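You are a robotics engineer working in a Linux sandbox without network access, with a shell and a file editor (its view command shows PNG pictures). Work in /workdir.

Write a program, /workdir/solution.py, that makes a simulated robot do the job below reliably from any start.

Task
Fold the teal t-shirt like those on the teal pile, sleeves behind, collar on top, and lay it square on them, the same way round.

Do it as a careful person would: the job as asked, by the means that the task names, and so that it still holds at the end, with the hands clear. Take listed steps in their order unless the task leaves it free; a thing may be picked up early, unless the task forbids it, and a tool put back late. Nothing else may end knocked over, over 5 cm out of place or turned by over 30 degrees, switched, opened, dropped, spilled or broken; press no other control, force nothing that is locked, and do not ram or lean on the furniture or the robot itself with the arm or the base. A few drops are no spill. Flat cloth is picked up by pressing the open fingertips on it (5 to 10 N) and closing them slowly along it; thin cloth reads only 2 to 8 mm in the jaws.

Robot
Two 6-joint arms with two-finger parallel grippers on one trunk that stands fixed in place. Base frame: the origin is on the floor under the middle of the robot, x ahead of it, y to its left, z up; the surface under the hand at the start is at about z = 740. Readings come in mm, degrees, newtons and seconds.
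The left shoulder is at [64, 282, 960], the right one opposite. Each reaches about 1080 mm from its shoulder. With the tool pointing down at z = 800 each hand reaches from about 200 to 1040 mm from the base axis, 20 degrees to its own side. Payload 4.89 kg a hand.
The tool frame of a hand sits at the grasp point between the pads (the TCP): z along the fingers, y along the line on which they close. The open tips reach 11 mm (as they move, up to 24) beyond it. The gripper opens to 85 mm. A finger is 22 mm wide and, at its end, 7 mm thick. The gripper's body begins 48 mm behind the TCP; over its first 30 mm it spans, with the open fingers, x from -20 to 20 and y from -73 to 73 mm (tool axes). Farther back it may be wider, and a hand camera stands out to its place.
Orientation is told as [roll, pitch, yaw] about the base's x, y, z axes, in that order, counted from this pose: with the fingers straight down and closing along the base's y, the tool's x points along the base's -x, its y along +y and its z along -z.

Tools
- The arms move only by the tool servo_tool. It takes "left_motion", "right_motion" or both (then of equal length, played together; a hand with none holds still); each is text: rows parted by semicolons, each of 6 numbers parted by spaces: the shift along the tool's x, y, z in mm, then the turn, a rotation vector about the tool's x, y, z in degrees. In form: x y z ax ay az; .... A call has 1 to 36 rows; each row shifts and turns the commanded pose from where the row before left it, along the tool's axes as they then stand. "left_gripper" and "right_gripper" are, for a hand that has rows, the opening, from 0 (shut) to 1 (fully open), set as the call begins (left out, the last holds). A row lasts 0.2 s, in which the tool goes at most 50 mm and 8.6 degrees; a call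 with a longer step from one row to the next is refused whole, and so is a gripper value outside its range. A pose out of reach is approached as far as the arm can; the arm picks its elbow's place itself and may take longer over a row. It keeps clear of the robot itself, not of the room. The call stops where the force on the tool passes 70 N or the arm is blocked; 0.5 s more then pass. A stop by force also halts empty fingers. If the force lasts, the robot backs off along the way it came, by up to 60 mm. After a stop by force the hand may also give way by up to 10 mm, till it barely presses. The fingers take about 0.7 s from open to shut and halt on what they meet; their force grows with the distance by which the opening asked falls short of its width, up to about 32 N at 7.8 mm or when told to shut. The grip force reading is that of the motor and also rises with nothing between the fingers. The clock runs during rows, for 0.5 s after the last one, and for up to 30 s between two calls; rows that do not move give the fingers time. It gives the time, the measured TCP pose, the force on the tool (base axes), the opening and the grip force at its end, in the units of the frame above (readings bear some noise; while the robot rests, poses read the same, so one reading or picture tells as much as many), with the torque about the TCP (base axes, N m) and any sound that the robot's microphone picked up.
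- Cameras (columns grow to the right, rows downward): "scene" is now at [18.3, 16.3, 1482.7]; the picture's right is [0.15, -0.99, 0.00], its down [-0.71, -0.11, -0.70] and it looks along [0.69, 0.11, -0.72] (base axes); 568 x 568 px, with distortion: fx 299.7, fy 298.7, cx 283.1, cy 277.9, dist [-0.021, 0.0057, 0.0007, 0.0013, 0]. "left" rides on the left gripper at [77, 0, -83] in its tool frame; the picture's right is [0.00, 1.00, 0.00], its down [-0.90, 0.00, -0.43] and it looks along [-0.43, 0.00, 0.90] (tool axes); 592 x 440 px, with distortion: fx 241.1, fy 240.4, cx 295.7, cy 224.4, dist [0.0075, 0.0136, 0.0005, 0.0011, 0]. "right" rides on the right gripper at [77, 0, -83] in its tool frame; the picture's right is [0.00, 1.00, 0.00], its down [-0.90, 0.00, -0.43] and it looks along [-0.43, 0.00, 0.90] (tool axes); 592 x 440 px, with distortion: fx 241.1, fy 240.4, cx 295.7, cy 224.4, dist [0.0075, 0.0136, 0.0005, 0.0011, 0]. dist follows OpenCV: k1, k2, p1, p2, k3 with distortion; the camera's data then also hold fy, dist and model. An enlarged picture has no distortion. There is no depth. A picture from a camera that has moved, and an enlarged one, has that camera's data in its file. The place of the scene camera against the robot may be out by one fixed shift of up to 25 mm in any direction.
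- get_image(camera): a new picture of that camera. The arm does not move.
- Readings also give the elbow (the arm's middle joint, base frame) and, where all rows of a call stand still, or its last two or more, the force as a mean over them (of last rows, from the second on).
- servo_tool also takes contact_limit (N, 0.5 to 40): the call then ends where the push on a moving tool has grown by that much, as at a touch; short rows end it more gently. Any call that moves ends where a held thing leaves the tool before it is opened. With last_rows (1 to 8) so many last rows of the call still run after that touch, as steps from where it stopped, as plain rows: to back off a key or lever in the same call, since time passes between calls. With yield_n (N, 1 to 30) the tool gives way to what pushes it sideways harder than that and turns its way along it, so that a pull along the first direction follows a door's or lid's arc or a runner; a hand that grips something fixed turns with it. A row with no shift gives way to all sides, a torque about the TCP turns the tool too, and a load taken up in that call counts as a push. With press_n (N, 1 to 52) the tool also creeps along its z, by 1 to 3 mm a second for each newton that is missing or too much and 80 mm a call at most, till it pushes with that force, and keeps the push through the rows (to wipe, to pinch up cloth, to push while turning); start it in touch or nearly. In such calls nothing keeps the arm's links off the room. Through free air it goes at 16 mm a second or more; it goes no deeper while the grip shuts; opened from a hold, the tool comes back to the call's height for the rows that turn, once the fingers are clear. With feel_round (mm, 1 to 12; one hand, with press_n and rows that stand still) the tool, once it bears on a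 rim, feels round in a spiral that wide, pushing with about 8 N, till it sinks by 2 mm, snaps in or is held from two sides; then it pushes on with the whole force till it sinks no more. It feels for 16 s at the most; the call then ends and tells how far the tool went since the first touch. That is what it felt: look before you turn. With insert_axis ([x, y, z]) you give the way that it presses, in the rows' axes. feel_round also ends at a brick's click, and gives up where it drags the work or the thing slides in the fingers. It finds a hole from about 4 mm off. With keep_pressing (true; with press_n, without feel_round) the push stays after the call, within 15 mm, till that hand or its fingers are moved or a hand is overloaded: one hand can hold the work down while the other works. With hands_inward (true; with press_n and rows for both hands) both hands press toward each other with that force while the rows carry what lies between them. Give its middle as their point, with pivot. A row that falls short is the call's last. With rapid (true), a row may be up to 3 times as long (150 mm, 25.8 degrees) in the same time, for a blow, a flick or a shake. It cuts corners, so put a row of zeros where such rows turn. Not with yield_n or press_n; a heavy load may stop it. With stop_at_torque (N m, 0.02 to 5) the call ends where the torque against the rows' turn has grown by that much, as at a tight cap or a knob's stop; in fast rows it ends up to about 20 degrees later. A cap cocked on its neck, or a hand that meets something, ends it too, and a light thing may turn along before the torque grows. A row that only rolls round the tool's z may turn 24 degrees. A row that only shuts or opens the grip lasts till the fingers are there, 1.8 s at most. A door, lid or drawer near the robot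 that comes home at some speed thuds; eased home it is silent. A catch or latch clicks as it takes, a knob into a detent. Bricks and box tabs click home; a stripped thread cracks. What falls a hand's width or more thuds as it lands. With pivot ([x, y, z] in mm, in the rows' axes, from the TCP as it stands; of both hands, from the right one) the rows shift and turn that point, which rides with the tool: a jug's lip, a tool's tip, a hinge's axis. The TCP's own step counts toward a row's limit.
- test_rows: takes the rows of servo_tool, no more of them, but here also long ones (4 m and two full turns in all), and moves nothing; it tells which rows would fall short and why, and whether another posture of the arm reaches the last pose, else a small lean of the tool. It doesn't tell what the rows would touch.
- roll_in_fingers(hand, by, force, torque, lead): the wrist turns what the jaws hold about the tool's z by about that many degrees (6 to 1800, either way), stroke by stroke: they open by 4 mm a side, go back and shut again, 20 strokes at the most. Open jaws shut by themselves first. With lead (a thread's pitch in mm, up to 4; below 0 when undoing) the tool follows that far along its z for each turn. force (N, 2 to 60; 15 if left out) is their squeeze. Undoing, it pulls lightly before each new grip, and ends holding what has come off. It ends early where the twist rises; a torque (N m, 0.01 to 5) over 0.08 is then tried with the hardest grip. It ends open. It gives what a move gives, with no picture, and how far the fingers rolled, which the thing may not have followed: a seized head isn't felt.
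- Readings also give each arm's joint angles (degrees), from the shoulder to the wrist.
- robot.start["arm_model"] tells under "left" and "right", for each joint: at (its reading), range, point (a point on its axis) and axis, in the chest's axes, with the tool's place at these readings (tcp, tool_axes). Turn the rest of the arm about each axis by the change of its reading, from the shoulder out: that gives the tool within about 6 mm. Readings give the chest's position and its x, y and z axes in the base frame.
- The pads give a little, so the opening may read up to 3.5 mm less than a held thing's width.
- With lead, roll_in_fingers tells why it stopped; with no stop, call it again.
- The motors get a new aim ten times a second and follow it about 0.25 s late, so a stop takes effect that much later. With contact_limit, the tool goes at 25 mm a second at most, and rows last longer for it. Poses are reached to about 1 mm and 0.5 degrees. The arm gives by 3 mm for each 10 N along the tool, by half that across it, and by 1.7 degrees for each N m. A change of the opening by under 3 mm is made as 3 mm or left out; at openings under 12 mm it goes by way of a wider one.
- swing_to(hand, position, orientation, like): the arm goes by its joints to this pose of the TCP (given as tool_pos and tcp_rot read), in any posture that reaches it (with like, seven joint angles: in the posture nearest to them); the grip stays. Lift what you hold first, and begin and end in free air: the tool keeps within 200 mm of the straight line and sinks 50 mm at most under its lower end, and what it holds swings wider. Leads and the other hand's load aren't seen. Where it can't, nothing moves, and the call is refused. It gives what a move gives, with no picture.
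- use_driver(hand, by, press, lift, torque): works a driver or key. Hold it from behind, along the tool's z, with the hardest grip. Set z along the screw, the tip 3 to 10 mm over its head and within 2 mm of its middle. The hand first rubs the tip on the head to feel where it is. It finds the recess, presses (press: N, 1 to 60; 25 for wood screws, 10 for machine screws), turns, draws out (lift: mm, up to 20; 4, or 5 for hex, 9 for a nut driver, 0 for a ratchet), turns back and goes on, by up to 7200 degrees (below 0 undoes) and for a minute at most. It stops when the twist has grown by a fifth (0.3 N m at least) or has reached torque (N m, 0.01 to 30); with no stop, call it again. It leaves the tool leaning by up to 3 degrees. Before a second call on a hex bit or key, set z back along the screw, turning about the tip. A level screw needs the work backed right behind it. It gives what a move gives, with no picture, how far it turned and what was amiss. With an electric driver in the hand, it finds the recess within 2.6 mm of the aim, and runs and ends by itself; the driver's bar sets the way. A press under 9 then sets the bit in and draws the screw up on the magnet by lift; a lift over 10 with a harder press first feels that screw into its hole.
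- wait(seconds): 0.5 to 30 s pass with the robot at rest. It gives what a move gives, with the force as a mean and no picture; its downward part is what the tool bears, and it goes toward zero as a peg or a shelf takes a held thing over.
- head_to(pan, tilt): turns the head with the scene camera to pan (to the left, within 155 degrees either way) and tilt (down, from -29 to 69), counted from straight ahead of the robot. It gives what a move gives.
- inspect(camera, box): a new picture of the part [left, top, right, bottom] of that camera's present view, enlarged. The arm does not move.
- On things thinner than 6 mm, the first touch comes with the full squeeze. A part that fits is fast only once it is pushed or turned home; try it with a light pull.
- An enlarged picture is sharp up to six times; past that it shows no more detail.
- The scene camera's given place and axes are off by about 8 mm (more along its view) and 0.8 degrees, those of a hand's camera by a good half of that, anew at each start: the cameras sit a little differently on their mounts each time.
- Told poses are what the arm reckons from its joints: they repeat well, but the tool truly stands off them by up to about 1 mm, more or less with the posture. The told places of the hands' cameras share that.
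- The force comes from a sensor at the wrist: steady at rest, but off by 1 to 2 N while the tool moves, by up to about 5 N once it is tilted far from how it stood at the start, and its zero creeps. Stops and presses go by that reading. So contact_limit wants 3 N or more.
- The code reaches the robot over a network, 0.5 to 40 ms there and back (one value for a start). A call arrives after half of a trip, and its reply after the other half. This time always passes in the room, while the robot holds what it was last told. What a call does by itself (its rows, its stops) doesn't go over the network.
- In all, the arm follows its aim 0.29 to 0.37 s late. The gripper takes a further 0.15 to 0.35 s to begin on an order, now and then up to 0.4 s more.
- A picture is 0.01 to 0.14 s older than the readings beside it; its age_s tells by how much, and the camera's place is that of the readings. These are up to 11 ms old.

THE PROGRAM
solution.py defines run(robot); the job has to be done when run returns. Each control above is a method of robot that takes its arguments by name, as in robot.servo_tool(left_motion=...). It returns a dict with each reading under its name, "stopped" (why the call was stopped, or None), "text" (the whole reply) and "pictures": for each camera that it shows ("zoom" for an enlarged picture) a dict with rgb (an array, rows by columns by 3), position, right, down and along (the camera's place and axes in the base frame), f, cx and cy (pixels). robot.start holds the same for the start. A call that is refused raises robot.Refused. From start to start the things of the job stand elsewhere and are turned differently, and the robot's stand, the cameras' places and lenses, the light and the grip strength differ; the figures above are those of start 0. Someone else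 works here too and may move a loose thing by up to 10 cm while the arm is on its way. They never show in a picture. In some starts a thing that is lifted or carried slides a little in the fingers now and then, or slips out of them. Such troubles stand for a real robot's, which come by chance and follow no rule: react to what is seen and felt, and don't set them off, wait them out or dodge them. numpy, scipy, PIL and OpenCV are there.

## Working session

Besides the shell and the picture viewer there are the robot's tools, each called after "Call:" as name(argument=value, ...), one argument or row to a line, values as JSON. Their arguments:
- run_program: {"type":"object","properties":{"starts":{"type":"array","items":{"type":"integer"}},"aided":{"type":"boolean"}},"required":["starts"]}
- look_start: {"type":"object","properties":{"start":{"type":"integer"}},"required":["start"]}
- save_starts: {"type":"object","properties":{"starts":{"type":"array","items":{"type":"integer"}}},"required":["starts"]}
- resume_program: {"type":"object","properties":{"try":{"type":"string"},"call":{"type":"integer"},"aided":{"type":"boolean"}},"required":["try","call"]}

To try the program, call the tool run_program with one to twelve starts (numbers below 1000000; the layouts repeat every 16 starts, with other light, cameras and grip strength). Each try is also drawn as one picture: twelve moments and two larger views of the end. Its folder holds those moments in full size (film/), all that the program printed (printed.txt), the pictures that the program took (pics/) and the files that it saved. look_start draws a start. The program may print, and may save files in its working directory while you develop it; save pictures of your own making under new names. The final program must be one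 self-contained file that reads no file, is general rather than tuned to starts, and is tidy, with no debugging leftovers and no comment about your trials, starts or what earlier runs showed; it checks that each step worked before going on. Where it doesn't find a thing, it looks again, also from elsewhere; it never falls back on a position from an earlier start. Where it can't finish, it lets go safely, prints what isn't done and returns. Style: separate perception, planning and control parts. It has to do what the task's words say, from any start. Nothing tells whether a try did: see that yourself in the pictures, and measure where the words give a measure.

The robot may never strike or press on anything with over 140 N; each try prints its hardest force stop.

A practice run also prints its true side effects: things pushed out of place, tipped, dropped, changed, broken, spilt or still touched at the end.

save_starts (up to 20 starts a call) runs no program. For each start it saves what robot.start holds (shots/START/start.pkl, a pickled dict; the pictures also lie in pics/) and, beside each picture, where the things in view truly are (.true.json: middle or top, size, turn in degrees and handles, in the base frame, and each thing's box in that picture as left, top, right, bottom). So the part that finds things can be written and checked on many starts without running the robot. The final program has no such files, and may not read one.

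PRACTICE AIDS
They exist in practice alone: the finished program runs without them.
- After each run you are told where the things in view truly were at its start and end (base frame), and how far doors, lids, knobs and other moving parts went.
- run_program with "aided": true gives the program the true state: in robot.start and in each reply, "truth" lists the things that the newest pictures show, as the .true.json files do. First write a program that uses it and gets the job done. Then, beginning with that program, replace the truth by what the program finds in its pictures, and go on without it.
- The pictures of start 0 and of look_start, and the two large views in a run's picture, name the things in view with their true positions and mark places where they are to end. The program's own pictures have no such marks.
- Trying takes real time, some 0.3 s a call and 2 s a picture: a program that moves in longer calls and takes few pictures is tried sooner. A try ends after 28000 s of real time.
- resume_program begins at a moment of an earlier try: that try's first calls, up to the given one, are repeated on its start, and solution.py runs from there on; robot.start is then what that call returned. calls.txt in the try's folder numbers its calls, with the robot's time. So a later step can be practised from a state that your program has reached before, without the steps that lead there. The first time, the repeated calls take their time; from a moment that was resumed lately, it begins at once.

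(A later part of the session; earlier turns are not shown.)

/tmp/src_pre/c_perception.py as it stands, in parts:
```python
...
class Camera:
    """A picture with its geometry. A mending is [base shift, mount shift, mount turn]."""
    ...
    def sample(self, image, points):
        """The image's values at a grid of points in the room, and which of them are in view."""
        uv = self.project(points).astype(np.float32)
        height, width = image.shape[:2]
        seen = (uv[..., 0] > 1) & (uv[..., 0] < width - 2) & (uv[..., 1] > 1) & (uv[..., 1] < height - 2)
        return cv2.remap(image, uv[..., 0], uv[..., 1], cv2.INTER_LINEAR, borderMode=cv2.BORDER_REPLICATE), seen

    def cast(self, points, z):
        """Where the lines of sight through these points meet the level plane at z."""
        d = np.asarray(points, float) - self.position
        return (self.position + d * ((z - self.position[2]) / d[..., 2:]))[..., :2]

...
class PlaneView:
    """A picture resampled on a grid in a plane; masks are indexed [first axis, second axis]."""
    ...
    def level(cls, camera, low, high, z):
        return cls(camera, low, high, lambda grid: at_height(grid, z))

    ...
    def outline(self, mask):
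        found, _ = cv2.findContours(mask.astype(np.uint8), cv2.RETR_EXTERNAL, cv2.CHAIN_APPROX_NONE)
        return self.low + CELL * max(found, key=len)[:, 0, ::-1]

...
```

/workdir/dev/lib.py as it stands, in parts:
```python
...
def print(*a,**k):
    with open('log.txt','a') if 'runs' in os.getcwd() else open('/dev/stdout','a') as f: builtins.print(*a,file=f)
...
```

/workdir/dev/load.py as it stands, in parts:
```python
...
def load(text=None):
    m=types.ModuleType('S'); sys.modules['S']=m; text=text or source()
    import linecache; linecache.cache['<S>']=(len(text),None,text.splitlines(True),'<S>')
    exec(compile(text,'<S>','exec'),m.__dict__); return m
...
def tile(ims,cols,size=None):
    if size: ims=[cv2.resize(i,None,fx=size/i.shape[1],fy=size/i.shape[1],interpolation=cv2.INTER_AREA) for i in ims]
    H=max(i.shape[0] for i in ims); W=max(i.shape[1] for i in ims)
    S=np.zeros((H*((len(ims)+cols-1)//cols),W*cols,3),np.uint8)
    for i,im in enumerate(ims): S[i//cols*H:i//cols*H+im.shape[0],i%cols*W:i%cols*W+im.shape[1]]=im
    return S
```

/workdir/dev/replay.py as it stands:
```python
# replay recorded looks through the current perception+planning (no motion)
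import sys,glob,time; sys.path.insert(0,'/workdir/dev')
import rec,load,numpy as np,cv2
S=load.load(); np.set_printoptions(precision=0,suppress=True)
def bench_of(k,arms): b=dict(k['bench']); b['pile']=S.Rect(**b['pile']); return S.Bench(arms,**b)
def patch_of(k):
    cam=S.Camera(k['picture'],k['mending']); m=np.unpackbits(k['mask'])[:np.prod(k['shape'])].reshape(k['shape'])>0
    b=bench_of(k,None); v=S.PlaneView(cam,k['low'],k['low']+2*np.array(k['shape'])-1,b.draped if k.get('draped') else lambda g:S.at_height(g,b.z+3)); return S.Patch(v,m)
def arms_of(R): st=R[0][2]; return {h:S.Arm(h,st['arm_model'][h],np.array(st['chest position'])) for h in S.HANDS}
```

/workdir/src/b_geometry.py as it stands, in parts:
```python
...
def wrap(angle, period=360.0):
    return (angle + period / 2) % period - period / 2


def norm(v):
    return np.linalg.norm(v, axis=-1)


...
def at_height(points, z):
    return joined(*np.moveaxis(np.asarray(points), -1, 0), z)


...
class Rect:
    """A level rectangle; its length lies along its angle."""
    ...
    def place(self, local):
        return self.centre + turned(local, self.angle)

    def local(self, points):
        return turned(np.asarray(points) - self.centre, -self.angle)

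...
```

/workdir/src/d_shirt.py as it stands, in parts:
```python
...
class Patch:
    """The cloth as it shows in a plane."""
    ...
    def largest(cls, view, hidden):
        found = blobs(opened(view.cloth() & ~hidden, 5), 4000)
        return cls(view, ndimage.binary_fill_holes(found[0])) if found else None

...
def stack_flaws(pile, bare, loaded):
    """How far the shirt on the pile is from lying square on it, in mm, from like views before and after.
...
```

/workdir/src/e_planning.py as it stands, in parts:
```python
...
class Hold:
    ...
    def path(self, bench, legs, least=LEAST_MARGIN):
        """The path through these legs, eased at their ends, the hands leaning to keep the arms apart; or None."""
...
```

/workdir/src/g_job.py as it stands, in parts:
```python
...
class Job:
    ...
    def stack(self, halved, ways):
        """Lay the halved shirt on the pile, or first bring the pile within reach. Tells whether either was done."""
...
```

```bash
cd /workdir && cp solution.py /tmp/solution_021.py && cp -r src /tmp/src_021 && ls runs/021_start100 && ls runs/021_start100/pics | tail -12 && ls runs/021_start100/film && tail -30 runs/021_start100/calls.txt | cut -c1-260 && cat dev/ends.py
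```

```text
calls.txt
film
film.png
pics
printed.txt
solution.py
145_right.json
145_right.png
146_zoom.json
146_zoom.png
176_right.json
176_right.png
177_zoom.json
177_zoom.png
184_scene.json
184_scene.png
185_zoom.json
185_zoom.png
00_0s.png
01_19s.png
02_43s.png
03_54s.png
04_78s.png
05_104s.png
06_117s.png
07_145s.png
08_174s.png
09_187s.png
10_253s.png
11_261s.png
131 204.4 s servo_tool
132 205.8 s servo_tool
133 207.1 s servo_tool
134 215.8 s servo_tool
135 219.4 s servo_tool
136 220.7 s servo_tool
137 223.9 s servo_tool
138 226.2 s servo_tool
139 227.6 s servo_tool
140 230.5 s servo_tool
141 231.3 s servo_tool
142 232.7 s servo_tool
143 234.1 s servo_tool
144 235.5 s servo_tool
145 237.9 s servo_tool
146 240.3 s servo_tool
147 241.8 s servo_tool
148 243.0 s servo_tool
149 245.2 s servo_tool
150 247.4 s servo_tool
151 248.2 s servo_tool
152 248.2 s get_image
153 248.3 s inspect
154 251.8 s servo_tool
155 253.4 s servo_tool
156 257.2 s servo_tool
157 259.1 s servo_tool
158 260.7 s head_to
159 260.8 s get_image
160 260.8 s inspect
import sys; sys.path.insert(0,'/workdir/dev')
from replay import *
ims=[]
for d in sorted(sum((glob.glob('/workdir/runs/'+g) for g in sys.argv[1].split(',')),[])):
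    R=rec.read(d); arms=arms_of(R); F=[k for n,k,r in R if n=='note:final']; takes=[k for n,k,r in R if n=='note:take' and k['move']=='stack']
    for bare,loaded,tk in zip(F[::2],F[1::2],takes):
        b=bench_of(loaded,arms); T=b.pile; cam=S.Camera(loaded['picture']); z=b.pile_top+14
        g=np.stack(np.meshgrid(np.arange(215,-235,-1.),np.arange(185,-185,-1.),indexing='ij'),-1); im,_=cam.sample(cam.rgb,S.at_height(T.place(g),z))
        l=im.astype(np.float32).mean(-1); m=np.median(l[100:350,80:290]); im=np.clip(im[...,::-1]*(110/m),0,255); im=np.clip((im-110)*1.8+120,0,255).astype('u1').copy()
        cv2.rectangle(im,(185-143,215-186),(185+143,215+186),(0,0,255),1); cv2.putText(im,d[-2:],(3,18),0,.6,(0,0,0),2); ims.append(im)
cv2.imwrite('/tmp/o.png',load.tile(ims,5))
```

View /workdir/runs/021_start100/film.png

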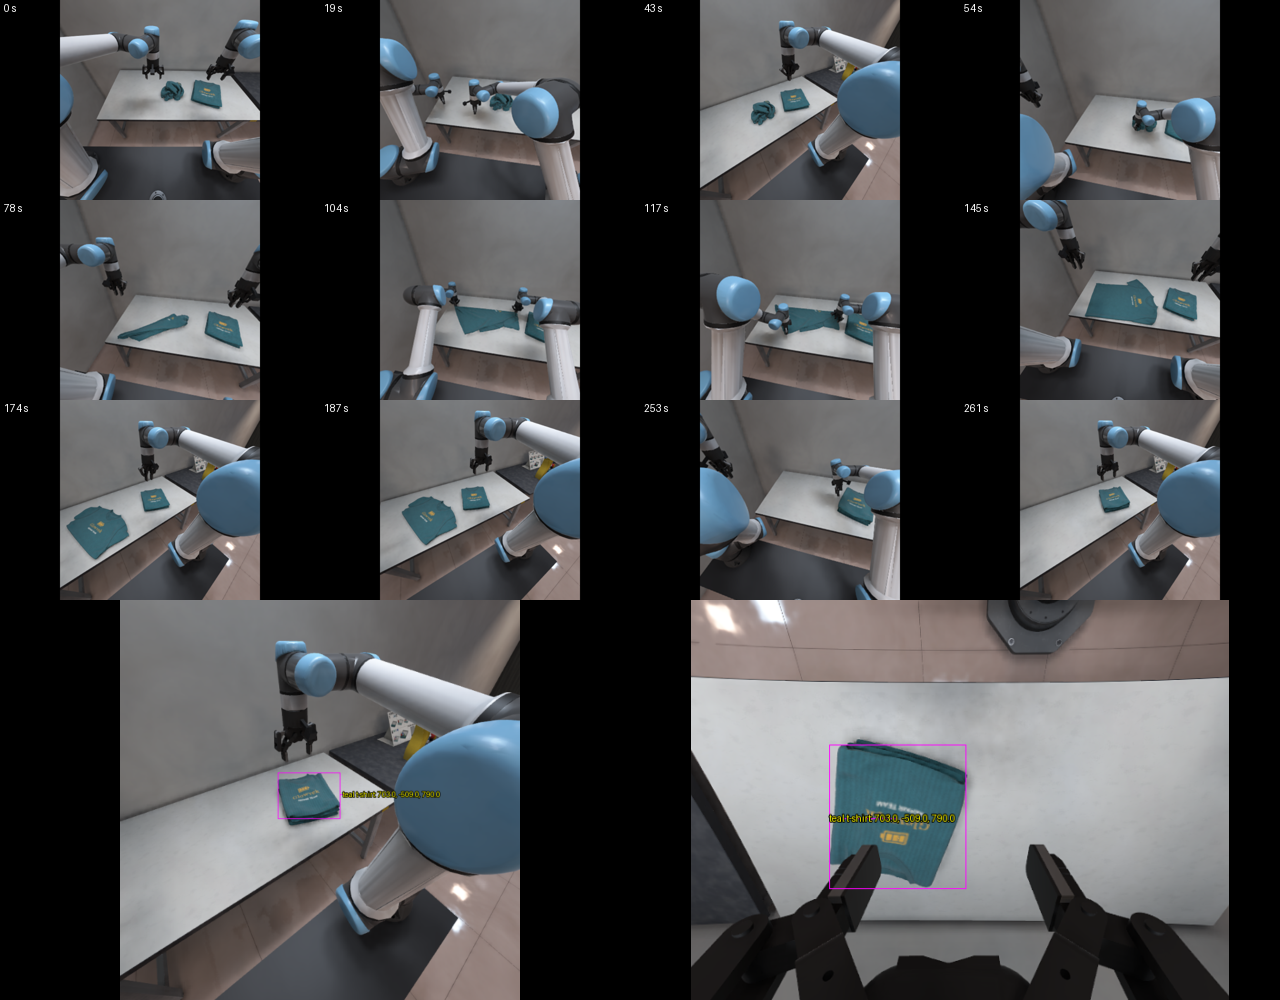

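```bash
cd /workdir && cat src/d_shirt.py && cat runs/021_start100/pics/177_zoom.json && cat dev/load.py && cat dev/fcheck.py
```

```text
# ----------------------------------------------------------------------------------------
# Perception: the shirt
# ----------------------------------------------------------------------------------------
# The shirt's own frame: x runs from the hem to the collar, whose two points lie at x = 0.

SHOULDER = np.array([-60.0, 207.0])
CUFF = np.array([-178.0, 358.0])
HEM_CORNER = np.array([-677.0, 235.0])
LOGO = np.array([-163.0, 0.0])
HALF_SHIRT = np.array([[-21, 0], [-17, 50], [0, 75], [-14, 93], SHOULDER, CUFF, [-295, 278], [-276, 235], HEM_CORNER])
SHIRT_MIDDLE = np.array([-330.0, 0.0])


def shirt_outline(length=np.inf, spacing=14):
    """Points round the flat shirt when what lies beyond this length is folded under."""
    outline = evenly(np.vstack([HALF_SHIRT, HALF_SHIRT[:0:-1] * [1, -1]]), 4)
    return evenly(outline.clip([-length, -np.inf]), spacing)


def top_edge_at(y):
    return np.interp(abs(y), HALF_SHIRT[:6, 1], HALF_SHIRT[:6, 0])


class Patch:
    """The cloth as it shows in a plane."""

    def __init__(self, view, mask):
        self.view, self.mask = view, mask
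        self.area = mask.sum() * CELL ** 2
        self.centre = view.grid[mask].mean(0)
        self.outline = view.outline(mask)
        inner, outer = (cv2.distanceTransform(m.astype(np.uint8), cv2.DIST_L2, 3) for m in (mask, ~mask))
        self.distance = (outer - inner) * CELL / 0.955
        self.logo = view.logo(mask)

    @classmethod
    def largest(cls, view, hidden):
        found = blobs(opened(view.cloth() & ~hidden, 5), 4000)
        return cls(view, ndimage.binary_fill_holes(found[0])) if found else None

    def gap(self, points):
        """How far outside the cloth these points lie; below zero inside."""
        return self.view.value_at(self.distance, points)

    def edge_from(self, point, direction):
        """The first place on the cloth's edge on the way from a point inside it."""
        way = point + np.arange(0, 400.0)[:, None] * direction
        return way[np.argmax(self.gap(way) > 0)]

    def inside_edge(self, point, angle, inset):
        """The place that lies this far inside the cloth's edge, on the line through a point near that edge."""
        return self.edge_from(point - 45 * heading(angle), heading(angle)) - inset * heading(angle)

    def inward(self, point):
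        near = self.mask & (np.linalg.norm(self.view.grid - point, axis=-1) < 50)
        return unit(self.view.grid[near].mean(0) - point)

    def corners(self):
        """The points where the outline stands out most, the sharpest first."""
        filled = cv2.GaussianBlur(self.mask.astype(np.float32), (0, 0), 22 / CELL)
        bluntness = self.view.value_at(filled, self.outline)
        chosen = []
        for i in np.argsort(bluntness):
            if bluntness[i] < 0.47 and all(np.linalg.norm(self.outline[i] - c) > 60 for c in chosen):
                chosen.append(self.outline[i])
        return np.array(chosen)


class ShirtFit:
    """The outline of the flat shirt, folded across at this length, laid over a patch.

    It may stretch and shear a little. Of its sides, 1 is the left one, seen toward the collar.
    """

    def __init__(self, patch, length=np.inf):
        self.patch = patch
        self.points = shirt_outline(length)
        self.weights = np.where(np.abs(self.points[:, 1]) > HEM_CORNER[1] + 4, 0.4, 1.0)
        self.body = np.array(list(itertools.product(np.linspace(self.points[:, 0].min() + 37, -96, 9),
                                                    np.linspace(-180, 180, 5))))
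        self.logo = patch.logo
        self.params = max((self.refined(guess) for guess in self.guesses()), key=self.merit)

    @property
    def angle(self):
        return self.params[2]

    @property
    def gaps(self):
        return self.patch.gap(self.place(self.points))

    @property
    def share(self):
        """The share of the outline along which the cloth's edge runs."""
        return np.average(np.abs(self.gaps) < 12, weights=self.weights)

    @property
    def face_up(self):
        return self.logo is not None and norm(self.place(LOGO) - self.logo) < 45

    def part(self, low, high):
        """The fit of the part that lies between these places along the shirt."""
        fit = copy.copy(self)
        fit.weights = self.weights * (self.points[:, 0] > low) * (self.points[:, 0] < high)
        rigid = np.array([*self.params[:3], 0, 0, 0])
        on_logo = rigid + [*(self.logo - self.place(LOGO, rigid)), 0, 0, 0, 0]
        fit.params = max(map(fit.refined, (rigid, on_logo)), key=fit.merit)
        return fit

    def place(self, local, params=None):
        x, y, angle, longer, wider, shear = self.params if params is None else params
        strained = (np.asarray(local, float) - SHIRT_MIDDLE) @ np.array([[1 + longer, shear], [shear, 1 + wider]])
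        return turned(strained, angle) + [x, y]

    def guesses(self):
        steps = np.arange(-120, 121, 12.0)
        round_centre = self.patch.centre + np.stack(np.meshgrid(steps, steps), -1).reshape(-1, 2)
        local = np.vstack([self.points[::3], self.body[::2]]) - SHIRT_MIDDLE
        count, found = len(self.points[::3]), []
        for angle in range(0, 360, 5):
            centres = round_centre - turned(local.mean(0), angle)
            cells = ((centres[:, None] + turned(local, angle) - self.patch.view.low) / CELL).astype(int)
            cells = np.clip(cells, 0, np.subtract(self.patch.mask.shape, 1))
            gap = self.patch.distance[cells[..., 0], cells[..., 1]]
            score = np.average(np.exp(-(gap[:, :count] / 18) ** 2), axis=1, weights=self.weights[::3])
            score += 0.5 * (gap[:, count:] < 0).mean(1)
            if self.logo is not None:
                miss = np.linalg.norm(centres + turned(LOGO - SHIRT_MIDDLE, angle) - self.logo, axis=1)
                score += 0.3 * (miss < 45)
            found.append((score.max(), *centres[score.argmax()], angle))
        guesses = []
        for _, x, y, angle in sorted(found, reverse=True):
            if len(guesses) < 3 and all(abs(wrap(angle - g[2])) > 25 for g in guesses):
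                guesses.append([x, y, angle, 0, 0, 0])
        return guesses

    def refined(self, guess):
        def misses(params):
            edge = self.patch.gap(self.place(self.points, params)) * self.weights
            logo = self.place(LOGO, params) - self.logo if self.logo is not None else np.zeros(2)
            return np.concatenate([edge, np.tile(logo, 2), np.tile(params[3:] * 120, 5)])

        most = np.array([np.inf, np.inf, np.inf, 0.06, 0.09, 0.07])
        return optimize.least_squares(misses, guess, bounds=(-most, most), loss="cauchy", f_scale=7.0, max_nfev=20,
                                      x_scale=[1, 1, 0.2, 0.004, 0.004, 0.004]).x

    def merit(self, params):
        edge = np.exp(-(self.patch.gap(self.place(self.points, params)) / 12) ** 2)
        filled = self.patch.gap(self.place(self.body, params)) < 0
        logo = self.logo is not None and norm(self.place(LOGO, params) - self.logo) < 45
        return np.average(edge, weights=self.weights) + 0.5 * filled.mean() + 0.3 * logo

    def misfit_near(self, local, radius=45):
        """How far the cloth's edge strays from the shirt's outline round a point of it."""
        return max(np.abs(self.gaps[norm(self.points - local) < radius]), default=np.inf)

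    def unevenness(self, length):
        """How far the shirt is from lying flat enough to be folded across at this length, in mm."""
        if not self.face_up:
            return np.inf
        longer, wider, _ = np.abs(self.params[3:])
        return max(80 * (0.95 - self.share), -0.75 * longer * HEM_CORNER[0], 1.1 * wider * HEM_CORNER[1],
                   0.8 * norm(self.place(LOGO) - self.logo),
                   *(self.misfit_near([-length, side * HEM_CORNER[1]], 55) for side in (1, -1)))

    def free_sleeves(self):
        """The sides whose sleeves stand out, and so lie neither on the body nor under it."""
        return [side for side in (1, -1)
                if self.patch.gap(self.place(joined([-120, -160, -200], side * 268))).min() < 0]

    def cuffs(self):
        """The places on the cloth's edge that come nearest to the sleeves' ends."""
        outline = self.patch.outline
        return [outline[norm(outline - self.place(CUFF * [1, side])).argmin()] for side in (1, -1)]


class HalvedShirt:
    """The shirt folded across. Its frame stands square to its crease and starts between its collar's points."""

    def __init__(self, fit):
        self.patch = fit.patch
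        self.frame = Rect(fit.place([0, 0]), fit.angle, 0, 0)
        left, right = (self.edge_at(side * np.arange(70, 171, 20), 180).mean() for side in (1, -1))
        self.frame.angle -= np.degrees(np.arctan2(left - right, 240))
        self.frame.centre = self.frame.place(self.collar())
        self.length = -np.median(self.edge_at(np.arange(-150, 151, 20), 180))

    def edge_at(self, ys, way):
        """Where lines along the shirt leave the cloth: at its top for way 0, at its crease for way 180."""
        edge = [self.patch.edge_from(self.frame.place([-180, y]), heading(self.frame.angle + way)) for y in ys]
        return self.frame.local(edge)[:, 0]

    def collar(self):
        """The middle between the two points that stand out of the top edge a collar's width apart."""
        ys = np.arange(-150, 151, 2.0)
        top = self.edge_at(ys, 0)
        peak = ndimage.gaussian_filter1d(top, 1.5) - ndimage.gaussian_filter1d(top, 10)
        score = peak[:, None] + peak - 0.008 * (ys[:, None] - ys - 146) ** 2 - 0.0005 * (ys[:, None] + ys) ** 2
        points = list(np.unravel_index(score.argmax(), score.shape))
        return [top[points].mean() + 2, ys[points].mean()]

    def flaws(self, length, width):
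        """How far the shirt is from giving a clean packet of this size, in mm."""
        start = self.frame.place([35 - self.length, 0])
        sideways = heading(self.frame.angle + np.array([90, -90]))
        ends = self.frame.local([self.patch.edge_from(start, way) for way in sideways])[:, 1]
        ys = np.arange(-230, 231, 5.0)
        beyond = self.edge_at(ys, 0) - top_edge_at(np.minimum(np.abs(ys), width - np.abs(ys)))
        return {"wrong length": abs(self.length - length), "askew": 0.45 * abs(ends.mean()),
                "gathered": (2 * HEM_CORNER[1] - np.ptp(ends)) / 2.5, "hem out": 0.7 * beyond.max(),
                "collar rumpled": 1.7 * np.sqrt(np.mean(beyond[np.abs(ys) < width / 2] ** 2))}


def stack_flaws(pile, bare, loaded):
    """How far the shirt on the pile is from lying square on it, in mm, from like views before and after.

    Where the shirt is narrower than the pile, the outline is the pile's, which shrinks in the higher plane.
    """
    if bare is None or loaded is None or loaded.logo is None:
        return {"not lying flat with its print up": np.inf}
    below, above = pile.local(bare.outline), pile.local(loaded.outline)
    middle = [below[:, 0].max() + LOGO[0] + 9, (below[:, 1].min() + below[:, 1].max()) / 2]
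    folds = [-above[:, 0], above[:, 1], -above[:, 1]]
    spine = pile.place(joined(np.arange(-140, 121, 20), 0))
    cover = [np.percentile([(loaded.edge_from(place, way) - bare.edge_from(place, way)) @ way for place in spine], 85)
             for way in heading(pile.angle + np.array([90, -90]))]
    return {"over the edge": max(*(above.max(0) - below.max(0)), *(below.min(0) - above.min(0))),
            "too large": (np.ptp(above, axis=0) - np.ptp(below, axis=0)).max() - 8,
            "too narrow": 15 - min(cover),
            "sticking out": 1.4 * max(edge.max() - np.median(edge[edge > edge.max() - 40]) for edge in folds),
            "off the middle": np.abs((pile.local(loaded.logo) - middle) * [0.8, 1]).max()}


def hanging_patch(camera, centre, angle, pile_corners):
    """The cloth in the upright plane through the fingertips, as [drop, way along the hands' line]."""
    along, down = np.append(heading(angle), 0), np.array([0, 0, -1.0])
    view = PlaneView(camera, (-40, -520), (860, 520), lambda g: centre + g[..., :1] * down + g[..., 1:] * along)
    normal, rays = np.cross(along, down), pile_corners - camera.position
    hits = camera.position + rays * ((centre - camera.position) @ normal / (rays @ normal))[:, None] - centre
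    return Patch.largest(view, view.inside(hull_of(np.stack([hits @ down, hits @ along], -1))))


{"position": [704.6, -396.2, 1318.0], "right": [0.3477, -0.9376, 0.005], "down": [-0.9156, -0.3384, 0.2172], "along": [-0.202, -0.0801, -0.9761], "f": 338.4, "cx": 292.0, "cy": 311.1, "age_s": 0.048}import glob,types,sys,pickle,numpy as np,cv2
def source(): return ''.join(open(f).read() for f in sorted(glob.glob('/workdir/src/*.py')))
def load(text=None):
    m=types.ModuleType('S'); sys.modules['S']=m; text=text or source()
    import linecache; linecache.cache['<S>']=(len(text),None,text.splitlines(True),'<S>')
    exec(compile(text,'<S>','exec'),m.__dict__); return m
def show(view,gain=1.0): return np.ascontiguousarray(np.clip(view.colour*gain*view.seen[...,None],0,255).astype('u1')[::-1,::-1,::-1])
def pix(view,pts):
    c=(np.asarray(pts,float)-view.low)/2.0; H,W=view.seen.shape
    return np.stack([W-1-c[...,1],H-1-c[...,0]],-1)
def poly(im,view,pts,col,closed=True,th=1): cv2.polylines(im,[np.round(pix(view,pts)*4).astype('i4')],closed,col,th,cv2.LINE_AA,2)
def dot(im,view,p,col,r=4): cv2.circle(im,tuple(int(v) for v in pix(view,p)),r,col,-1)
def tile(ims,cols,size=None):
    if size: ims=[cv2.resize(i,None,fx=size/i.shape[1],fy=size/i.shape[1],interpolation=cv2.INTER_AREA) for i in ims]
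    H=max(i.shape[0] for i in ims); W=max(i.shape[1] for i in ims)
    S=np.zeros((H*((len(ims)+cols-1)//cols),W*cols,3),np.uint8)
    for i,im in enumerate(ims): S[i//cols*H:i//cols*H+im.shape[0],i%cols*W:i%cols*W+im.shape[1]]=im
    return S
import sys; sys.path.insert(0,'/workdir/dev')
from replay import *
def patch(k,b,margin,h):
    rim=b.pile.corners(90); v=S.PlaneView.level(S.Camera(k['picture']),rim.min(0),rim.max(0),b.pile_top+h); return S.Patch.largest(v,b.pile.depth(v.grid)<-margin)
def pairs(globs):
    for d in sorted(sum((glob.glob('/workdir/runs/'+g) for g in globs.split(',')),[])):
        R=rec.read(d); F=[k for n,k,r in R if n=='note:final']
        for bare,loaded in zip(F[::2],F[1::2]): yield d,bench_of(loaded,None),bare,loaded
if __name__=='__main__':
  for d,b,bare,loaded in pairs(sys.argv[1]):
    p0,p1=patch(bare,b,25,-8),patch(loaded,b,85,20); P=b.pile
    print(d[-2:],{k[:8]:round(float(v)) for k,v in S.stack_flaws(P,p0,p1).items()})
```

```bash
cd /workdir && cat src/c_perception.py
```

```text
# ----------------------------------------------------------------------------------------
# Perception: cameras, colours, table and pile
# ----------------------------------------------------------------------------------------

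CELL = 2.0
NOMINAL_FOLDED = np.array([360.0, 278.0])


class Camera:
    """A picture with its geometry. A mending is [base shift, mount shift, mount turn]."""

    def __init__(self, picture, mending=None):
        self.picture = picture
        self.rgb = np.ascontiguousarray(picture["rgb"])
        self.axes = np.stack([picture["right"], picture["down"], picture["along"]], 1).astype(float)
        self.position = np.array(picture["position"], float)
        if mending is not None:
            self.position += mending[:3] + self.axes @ mending[3:6]
            self.axes = self.axes @ cv2.Rodrigues(np.radians(mending[6:]))[0]
        self.focal = np.array([picture["f"], picture.get("fy", picture["f"])], float)
        self.middle = np.array([picture["cx"], picture["cy"]], float)
        self.dist = np.array(picture["dist"], float) if picture.get("dist") is not None else np.zeros(5)

    def project(self, points):
        p = (np.asarray(points, float) - self.position) @ self.axes
        depth = np.maximum(p[..., 2], 1e-3)
        x, y = np.clip(p[..., 0] / depth, -2, 2), np.clip(p[..., 1] / depth, -2, 2)
        k1, k2, p1, p2, k3 = self.dist
        r2 = x * x + y * y
        gain = 1 + r2 * (k1 + r2 * (k2 + r2 * k3))
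        bent = np.stack([x * gain + 2 * p1 * x * y + p2 * (r2 + 2 * x * x),
                         y * gain + p1 * (r2 + 2 * y * y) + 2 * p2 * x * y], -1)
        return self.middle + self.focal * bent

    def sample(self, image, points):
        """The image's values at a grid of points in the room, and which of them are in view."""
        uv = self.project(points).astype(np.float32)
        height, width = image.shape[:2]
        seen = (uv[..., 0] > 1) & (uv[..., 0] < width - 2) & (uv[..., 1] > 1) & (uv[..., 1] < height - 2)
        return cv2.remap(image, uv[..., 0], uv[..., 1], cv2.INTER_LINEAR, borderMode=cv2.BORDER_REPLICATE), seen

    def cast(self, points, z):
        """Where the lines of sight through these points meet the level plane at z."""
        d = np.asarray(points, float) - self.position
        return (self.position + d * ((z - self.position[2]) / d[..., 2:]))[..., :2]

    def box_round(self, points, border):
        uv = self.project(points)
        size = np.array(self.rgb.shape[1::-1])
        low, high = np.clip(uv.min(0) - border, 0, size - 24), np.clip(uv.max(0) + border, 24, size)
        return [int(v) for v in (*low, *high)]


def white_of(rgb):
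    """The colour of the light, from the bright and nearly grey parts of a picture."""
    c = rgb[::3, ::3].reshape(-1, 3).astype(np.float32)
    grey = c[(np.ptp(c, axis=1) < 0.16 * c.max(1)) & (c.max(1) < 253)]
    if len(grey) < 50:
        return np.ones(3, np.float32)
    white = np.median(grey[grey[:, 1] >= np.percentile(grey[:, 1], 70)], 0)
    return white / white[1]


def balanced(rgb):
    return cv2.GaussianBlur(rgb.astype(np.float32), (0, 0), 0.8) / white_of(rgb) + 3


def is_teal(colour):
    r, g, b = np.moveaxis(colour, -1, 0)
    return (g - r > 0.115 * (g + r)) & (b - g < 0.5 * (g - r)) & (b > r) & (g > 20)


def is_orange(colour):
    r, g, b = np.moveaxis(colour, -1, 0)
    return (r - b > 0.22 * (r + b)) & (g > b * 1.25) & (r > 45)


def disc(radius):
    n = 2 * int(round(radius / CELL)) + 1
    return cv2.getStructuringElement(cv2.MORPH_ELLIPSE, (n, n))


def opened(mask, radius):
    return cv2.morphologyEx(mask.astype(np.uint8), cv2.MORPH_OPEN, disc(radius)) > 0


def grown(mask, radius):
    return cv2.dilate(mask.astype(np.uint8), disc(radius)) > 0


def blobs(mask, least_area):
    """The connected parts of a mask, largest first."""
    _, label, stats, _ = cv2.connectedComponentsWithStats(mask.astype(np.uint8))
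    area = stats[1:, cv2.CC_STAT_AREA] * CELL ** 2
    return [label == i + 1 for i in np.argsort(-area) if area[i] >= least_area]


class PlaneView:
    """A picture resampled on a grid in a plane; masks are indexed [first axis, second axis]."""

    def __init__(self, camera, low, high, to_room):
        self.camera = camera
        self.low = np.array(low, float)
        spans = [np.arange(a, b, CELL) for a, b in zip(low, high)]
        self.grid = np.stack(np.meshgrid(*spans, indexing="ij"), -1)
        self.colour, self.seen = camera.sample(balanced(camera.rgb), to_room(self.grid))
        self.teal = is_teal(self.colour) & self.seen
        self.orange = is_orange(self.colour) & self.seen

    @classmethod
    def level(cls, camera, low, high, z):
        return cls(camera, low, high, lambda grid: at_height(grid, z))

    def cloth(self):
        """Teal cloth together with the print on it."""
        teal = opened(self.teal, 3)
        both = (teal | (self.orange & grown(teal, 14))).astype(np.uint8)
        both = cv2.morphologyEx(both, cv2.MORPH_CLOSE, disc(4)) > 0
        holes = ndimage.binary_fill_holes(both) & ~both
        return both | (holes & ~grown(opened(holes, 22), 22))

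    def inside(self, polygon):
        mask = np.zeros(self.seen.shape, np.uint8)
        cells = np.round((np.asarray(polygon) - self.low) / CELL * 8).astype(np.int32)
        return cv2.fillPoly(mask, [cells[:, ::-1].copy()], 1, shift=3) > 0

    def outline(self, mask):
        found, _ = cv2.findContours(mask.astype(np.uint8), cv2.RETR_EXTERNAL, cv2.CHAIN_APPROX_NONE)
        return self.low + CELL * max(found, key=len)[:, 0, ::-1]

    def value_at(self, image, points):
        cells = np.moveaxis((np.asarray(points) - self.low) / CELL, -1, 0)
        return ndimage.map_coordinates(image, cells, order=1, mode="nearest")

    def logo(self, mask):
        """The middle of the largest orange spot on this cloth, or None."""
        r, _, b = np.moveaxis(self.colour, -1, 0)
        warmth = (r - b) / (r + b)
        warmth = np.maximum(warmth - np.median(warmth[mask]), 0) * ~grown(~mask, 6)
        warmth = cv2.GaussianBlur(warmth.astype(np.float32), (0, 0), 9 / CELL)
        if warmth.max() < 0.25:
            return None
        peak = self.grid[np.unravel_index(warmth.argmax(), warmth.shape)]
        return self.grid[(warmth > 0.65 * warmth.max()) & (norm(self.grid - peak) < 45)].mean(0)

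    def way_to_collar(self, mask, logo):
        """The angle that points from the lettering to the logo above it."""
        red = self.colour[..., 0] / self.colour[..., 1]
        distance = norm(self.grid - logo)
        near = ~grown(~mask, 12) & (distance > 42) & (distance < 112)
        ink = np.maximum(red[near] - np.median(red[mask]) - 0.08, 0) + 1e-9
        return bearing(logo - np.average(self.grid[near], 0, ink))


def find_table(view, seed):
    """The table top's bounds (low, high), searched outward from a point on it."""
    shade = cv2.GaussianBlur(np.log(view.colour[..., 1]), (0, 0), 1.5)
    usable = ~grown(~view.seen, 8) & ~grown(view.cloth(), 25)
    seed = np.round((seed - view.low) / CELL).astype(int)
    bounds = [[max(s - 110, 0), s + 110] for s in seed]
    for axis in (0, 1, 0):
        step = np.abs(np.roll(shade, 4, axis) - np.roll(shade, -4, axis)) > 0.09
        low, high = bounds[1 - axis]
        band = slice(low + 15, high - 15)
        edge, valid = [m[:, band] if axis == 0 else m[band].T for m in (step & usable, usable)]
        stop = (edge.sum(1) > 0.5 * valid.sum(1)) & (valid.sum(1) > 25)
        sight = (view.seen[:, band] if axis == 0 else view.seen[band].T).mean(1)
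        stop |= sight < 0.15
        stop[[0, -1]] = True
        lines = np.flatnonzero(stop)
        bounds[axis] = [lines[lines < seed[axis]].max() - 3, lines[lines > seed[axis]].min() + 3]
    low, high = view.low + CELL * np.array(bounds).T
    return low, high


def box_shadow(camera, rect, bottom, top, z, grow=0.0):
    """The outline that a box hides on the level plane at z."""
    corners = rect.corners(grow)
    cast = camera.cast(np.vstack([at_height(corners, bottom), at_height(corners, top)]), z)
    return hull_of(cast)


def pile_shadow(camera, pile, bottom, top, z):
    """The outline that the pile hides on the level plane at z. Its rounded edges and its shoulders fall away."""
    a, b = pile.length / 2, pile.width / 2 - 2
    rim = np.array([[2 - a, b, top - 4], [a - 40, b, top - 4], [a - 12, 0.54 * b, top - 14]])
    rim = np.vstack([rim, rim * [1, -1, 1]])
    places = pile.place(rim[:, :2])
    return hull_of(camera.cast(np.vstack([at_height(places, bottom), np.c_[places, rim[:, 2]]]), z))


def fit_pile(view, outline, guess, bottom, top):
    """The pile whose shadow best follows this outline, and the share of its edge that does."""
    def gaps(p):
        hull = pile_shadow(view.camera, Rect(p[:2], *p[2:]), bottom, top, top)
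        along = np.roll(hull, -1, 0) - hull
        normal = along[:, ::-1] * [1, -1] / np.linalg.norm(along, axis=1, keepdims=True)
        edge = (outline @ normal.T - (hull * normal).sum(1)).max(1)
        return np.append(edge, np.tile(0.1 * (p[3:] - [guess.length, guess.width]), 10))

    def slopes(p):
        return np.stack([(gaps(p + d) - gaps(p - d)) / 0.4 for d in 0.2 * np.eye(5)], 1)

    p = np.array([*guess.centre, guess.angle, guess.length, guess.width])
    for scale in (10.0, 3.0):
        p = optimize.least_squares(gaps, p, slopes, loss="cauchy", f_scale=scale, max_nfev=15).x
    rim = evenly(pile_shadow(view.camera, Rect(p[:2], *p[2:]), bottom, top, top), 10)
    return Rect(p[:2], wrap(p[2]), *(p[3:] + NOMINAL_FOLDED) / 2), np.mean(norm(rim[:, None] - outline).min(1) < 10)


def find_pile(view, place, bottom, top):
    """The folded shirt near a place in a view of the plane at its top: its rectangle and its fit, or None.

    The rectangle's angle points to the collar.
    """
    for mask in blobs(view.cloth(), 40000):
        near = mask & (norm(view.grid - place) < 200)
        logo = view.logo(near) if near.sum() > 5000 else None
        if logo is not None:
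            angle = view.way_to_collar(mask, logo)
            guess = Rect(logo - 6 * heading(angle), angle, *NOMINAL_FOLDED)
            outline = view.outline(mask)[::3]
            outline = outline[guess.depth(outline) > -90]
            if len(outline) > 30:
                return fit_pile(view, outline, guess, bottom, top)
    return None


def likely_piles(view):
    """Places worth a closer look: the middle of each piece of cloth, and the prints on it."""
    places = []
    for mask in blobs(view.cloth(), 40000):
        spots = blobs(grown(view.orange & mask, 30), 2500)
        for part in [*spots[:2], mask]:
            place = view.grid[part].mean(0)
            places += [place] if all(norm(place - other) > 90 for other in places) else []
    return places


def find_fingertip(camera, pose):
    """The end of the nearer shut finger as (point in the room, pixel where it shows), or None."""
    across, closing, along = axes_of(pose).T
    point = tip_of(pose)
    point += 7 * closing * np.sign(closing @ (camera.position - point))
    span = np.arange(-75, 75, 0.5)
    grid = point + span[:, None, None] * along + span[None, :, None] * across
    light, _ = camera.sample(balanced(camera.rgb)[..., 1], grid)
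    light = np.maximum(light / np.percentile(light, 70), 0.36)
    sideways = ndimage.gaussian_filter(light, (6, 2), order=(0, 1))
    endways = ndimage.gaussian_filter(light, (2, 7), order=(1, 0))
    edges = np.stack([-np.roll(sideways, (16, 22), (0, 1)), np.roll(sideways, (16, -22), (0, 1)), endways])
    score = (edges.min(0) + 0.2 * edges.sum(0))[30:-30, 30:-30]
    cell = np.add(np.unravel_index(np.argmax(score), score.shape), 30)
    return (point, camera.project(grid[tuple(cell)])) if edges[:, cell[0], cell[1]].min() > 0.012 else None


def fit_mending(sightings):
    """The scene camera's mending from (picture, point in the room, pixel) triples."""
    spread = np.array([14.0] * 3 + [7.0] * 3 + [0.7] * 3)

    def misses(mending):
        out = [mending / spread]
        for picture, point, pixel in sightings:
            camera = Camera(picture, mending)
            out.append((camera.project(point) - pixel) * np.linalg.norm(point - camera.position) / camera.focal)
        return np.concatenate(out)

    return optimize.least_squares(misses, np.zeros(9), loss="soft_l1", f_scale=2.0).x
```

```bash
cd /workdir && cat > dev/clean.py <<'EOF'
"""reads the pictures of runs made with the clean program"""
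import sys,glob,json,os,re; sys.path.insert(0,'/workdir/dev')
import numpy as np,cv2,load
S=load.load(); np.set_printoptions(precision=0,suppress=True)
def pics(d):
    out=[]
    for f in sorted(glob.glob(d+'/pics/*.png'),key=lambda f:int(os.path.basename(f).split('_')[0])):
        n,c=os.path.basename(f)[:-4].split('_'); out.append((int(n),c,f))
    return out
def picture(f):
    p=json.load(open(f[:-4]+'.json')); p['rgb']=cv2.imread(f)[...,::-1].copy(); return p
def downs(d):
    P=pics(d); return [b[2] for a,b in zip(P,P[1:]) if a[1] in('left','right') and b[1]=='zoom' and b[0]==a[0]+1]
def patch_of(f,z):
    cam=S.Camera(picture(f)); c=cam.cast(cam.position+cam.axes@np.append((np.array(cam.rgb.shape[1::-1])/2-cam.middle)/cam.focal,1),z)
    v=S.PlaneView.level(cam,c-330,c+330,z); return S.Patch.largest(v,S.norm(v.grid-c)>300)
def frame_of(p):
    (cx,cy),(a,b),ang=cv2.minAreaRect(p.outline.astype('f4'))
    if a<b: a,b,ang=b,a,ang+90
    if abs(S.wrap(ang))>90: ang+=180
    R=S.Rect(np.array([cx,cy]),S.wrap(ang),a,b); q=R.local(p.outline)
    sl=[np.polyfit(*q[(np.abs(q[:,0])<130)&(s*q[:,1]>100)].T,1)[0] for s in(1,-1)]
    R.angle+=np.degrees(np.mean(sl)); return R
def rectified(f,T,z):
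    cam=S.Camera(picture(f)); g=np.stack(np.meshgrid(np.arange(215,-235,-1.),np.arange(185,-185,-1.),indexing='ij'),-1); im,_=cam.sample(cam.rgb,S.at_height(T.place(g),z))
    l=im.astype(np.float32).mean(-1); m=np.median(l[100:350,80:290]); im=np.clip(im[...,::-1]*(110/m),0,255); im=np.clip((im-110)*1.8+120,0,255).astype('u1').copy()
    cv2.rectangle(im,(185-143,215-186),(185+143,215+186),(0,0,255),1); return im
if __name__=='__main__':
    ims=[]
    for d in sorted(sum((glob.glob('/workdir/runs/'+g) for g in sys.argv[1].split(',')),[])):
        F=downs(d); pairs=list(zip(F[::2],F[1::2]))
        for i,(bare,loaded) in enumerate(pairs):
            p0,p1=patch_of(bare,770),patch_of(loaded,798); T=frame_of(p0); q=T.local(p1.outline)
            fl=S.stack_flaws(T,p0,p1)
            print(d[-3:],i,'bare %.0fx%.0f'%(T.length,T.width),'loaded x %.0f..%.0f y %.0f..%.0f'%(q[:,0].min(),q[:,0].max(),q[:,1].min(),q[:,1].max()),{k[:8]:round(float(v)) for k,v in fl.items()})
            if len(sys.argv)>2 or i==len(pairs)-1:
                im=rectified(loaded,T,792); cv2.putText(im,d[-3:]+'.%d'%i,(3,18),0,.6,(0,0,0),2); ims.append(im)
    cv2.imwrite('/tmp/o.png',load.tile(ims,4 if len(ims)<13 else 5))
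EOF
OMP_NUM_THREADS=1 python3 dev/clean.py '021_*' all
```

```text
100 0 bare 350x275 loaded x -170..185 y -140..152 {'over the': 13, 'too larg': 10, 'too narr': 10, 'sticking': 9, 'off the ': 13}
101 0 bare 353x280 loaded x -190..204 y -144..140 {'over the': 26, 'too larg': 32, 'too narr': 12, 'sticking': 10, 'off the ': 25}
102 0 bare 352x276 loaded x -200..179 y -146..136 {'over the': 24, 'too larg': 19, 'too narr': 15, 'sticking': 25, 'off the ': 7}
102 1 bare 353x276 loaded x -196..184 y -146..131 {'over the': 19, 'too larg': 18, 'too narr': 22, 'sticking': 17, 'off the ': 11}
102 2 bare 354x276 loaded x -193..174 y -148..153 {'over the': 16, 'too larg': 17, 'too narr': 3, 'sticking': 12, 'off the ': 7}
103 0 bare 353x278 loaded x -182..191 y -147..136 {'over the': 14, 'too larg': 11, 'too narr': 15, 'sticking': 14, 'off the ': 8}
104 0 bare 353x277 loaded x -183..188 y -142..158 {'over the': 20, 'too larg': 15, 'too narr': 12, 'sticking': 11, 'off the ': 14}
105 0 bare 357x279 loaded x -191..176 y -141..149 {'over the': 12, 'too larg': 2, 'too narr': 12, 'sticking': 13, 'off the ': 16}
106 0 bare 355x276 loaded x -186..191 y -138..154 {'over the': 16, 'too larg': 14, 'too narr': 13, 'sticking': 9, 'off the ': 13}
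107 0 bare 358x280 loaded x -181..193 y -144..155 {'over the': 13, 'too larg': 11, 'too narr': 9, 'sticking': 12, 'off the ': 6}
108 0 bare 359x281 loaded x -179..190 y -148..152 {'over the': 11, 'too larg': 11, 'too narr': 6, 'sticking': 9, 'off the ': 10}
109 0 bare 354x278 loaded x -189..187 y -150..140 {'over the': 12, 'too larg': 15, 'too narr': 8, 'sticking': 14, 'off the ': 10}
110 0 bare 356x279 loaded x -191..189 y -144..143 {'over the': 12, 'too larg': 15, 'too narr': 11, 'sticking': 11, 'off the ': 17}
111 0 bare 361x283 loaded x -180..187 y -146..158 {'over the': 17, 'too larg': 13, 'too narr': 9, 'sticking': 8, 'off the ': 9}
```

View /tmp/o.png

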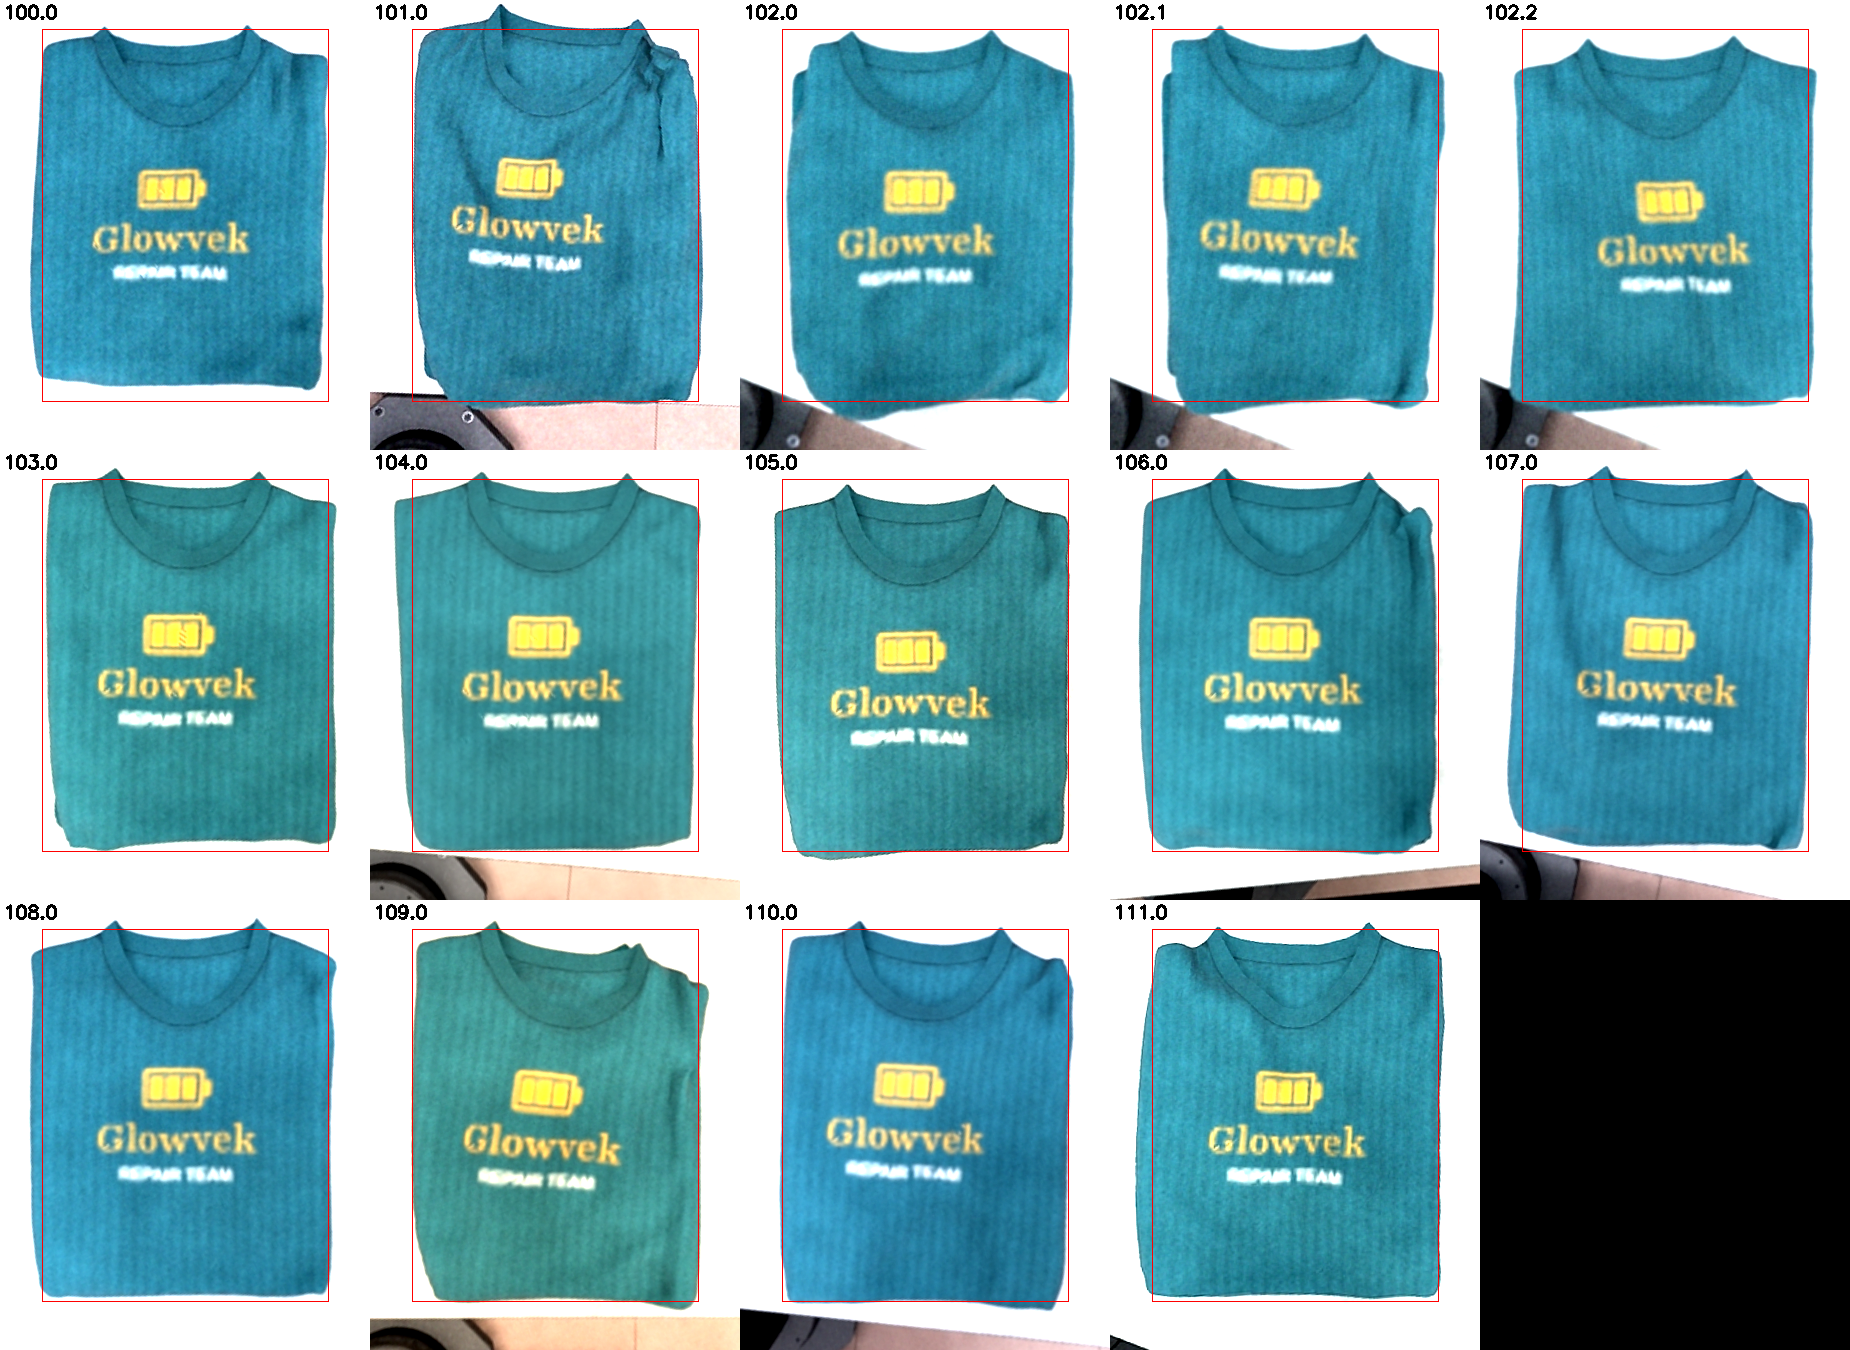

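```bash
cd /workdir && cat > dev/endviews.py <<'EOF'
import sys,glob; sys.path.insert(0,'/workdir/dev')
import numpy as np,cv2,load
ims=[]
for d in sorted(sum((glob.glob('/workdir/runs/'+g) for g in sys.argv[1].split(',')),[])):
    im=cv2.imread(d+'/film.png')[600:]
    for half in (im[:,:640],im[:,640:]):
        m=(half[...,0]>200)&(half[...,2]>200)&(half[...,1]<80)
        if m.sum()<20: c=np.zeros((230,230,3),'u1')
        else:
            ys,xs=np.nonzero(m); cx,cy=(xs.min()+xs.max())/2,(ys.min()+ys.max())/2; r=max(np.ptp(xs),np.ptp(ys))*0.7+6
            c=cv2.resize(cv2.getRectSubPix(half,(int(2*r),int(2*r)),(float(cx),float(cy))),(230,230),interpolation=cv2.INTER_CUBIC)
        cv2.putText(c,d[-3:],(3,18),0,.6,(0,0,255),2); ims.append(c)
cv2.imwrite('/tmp/o.png',load.tile(ims,6))
EOF
python3 dev/endviews.py '021_*'
```

```text
(no output)
```

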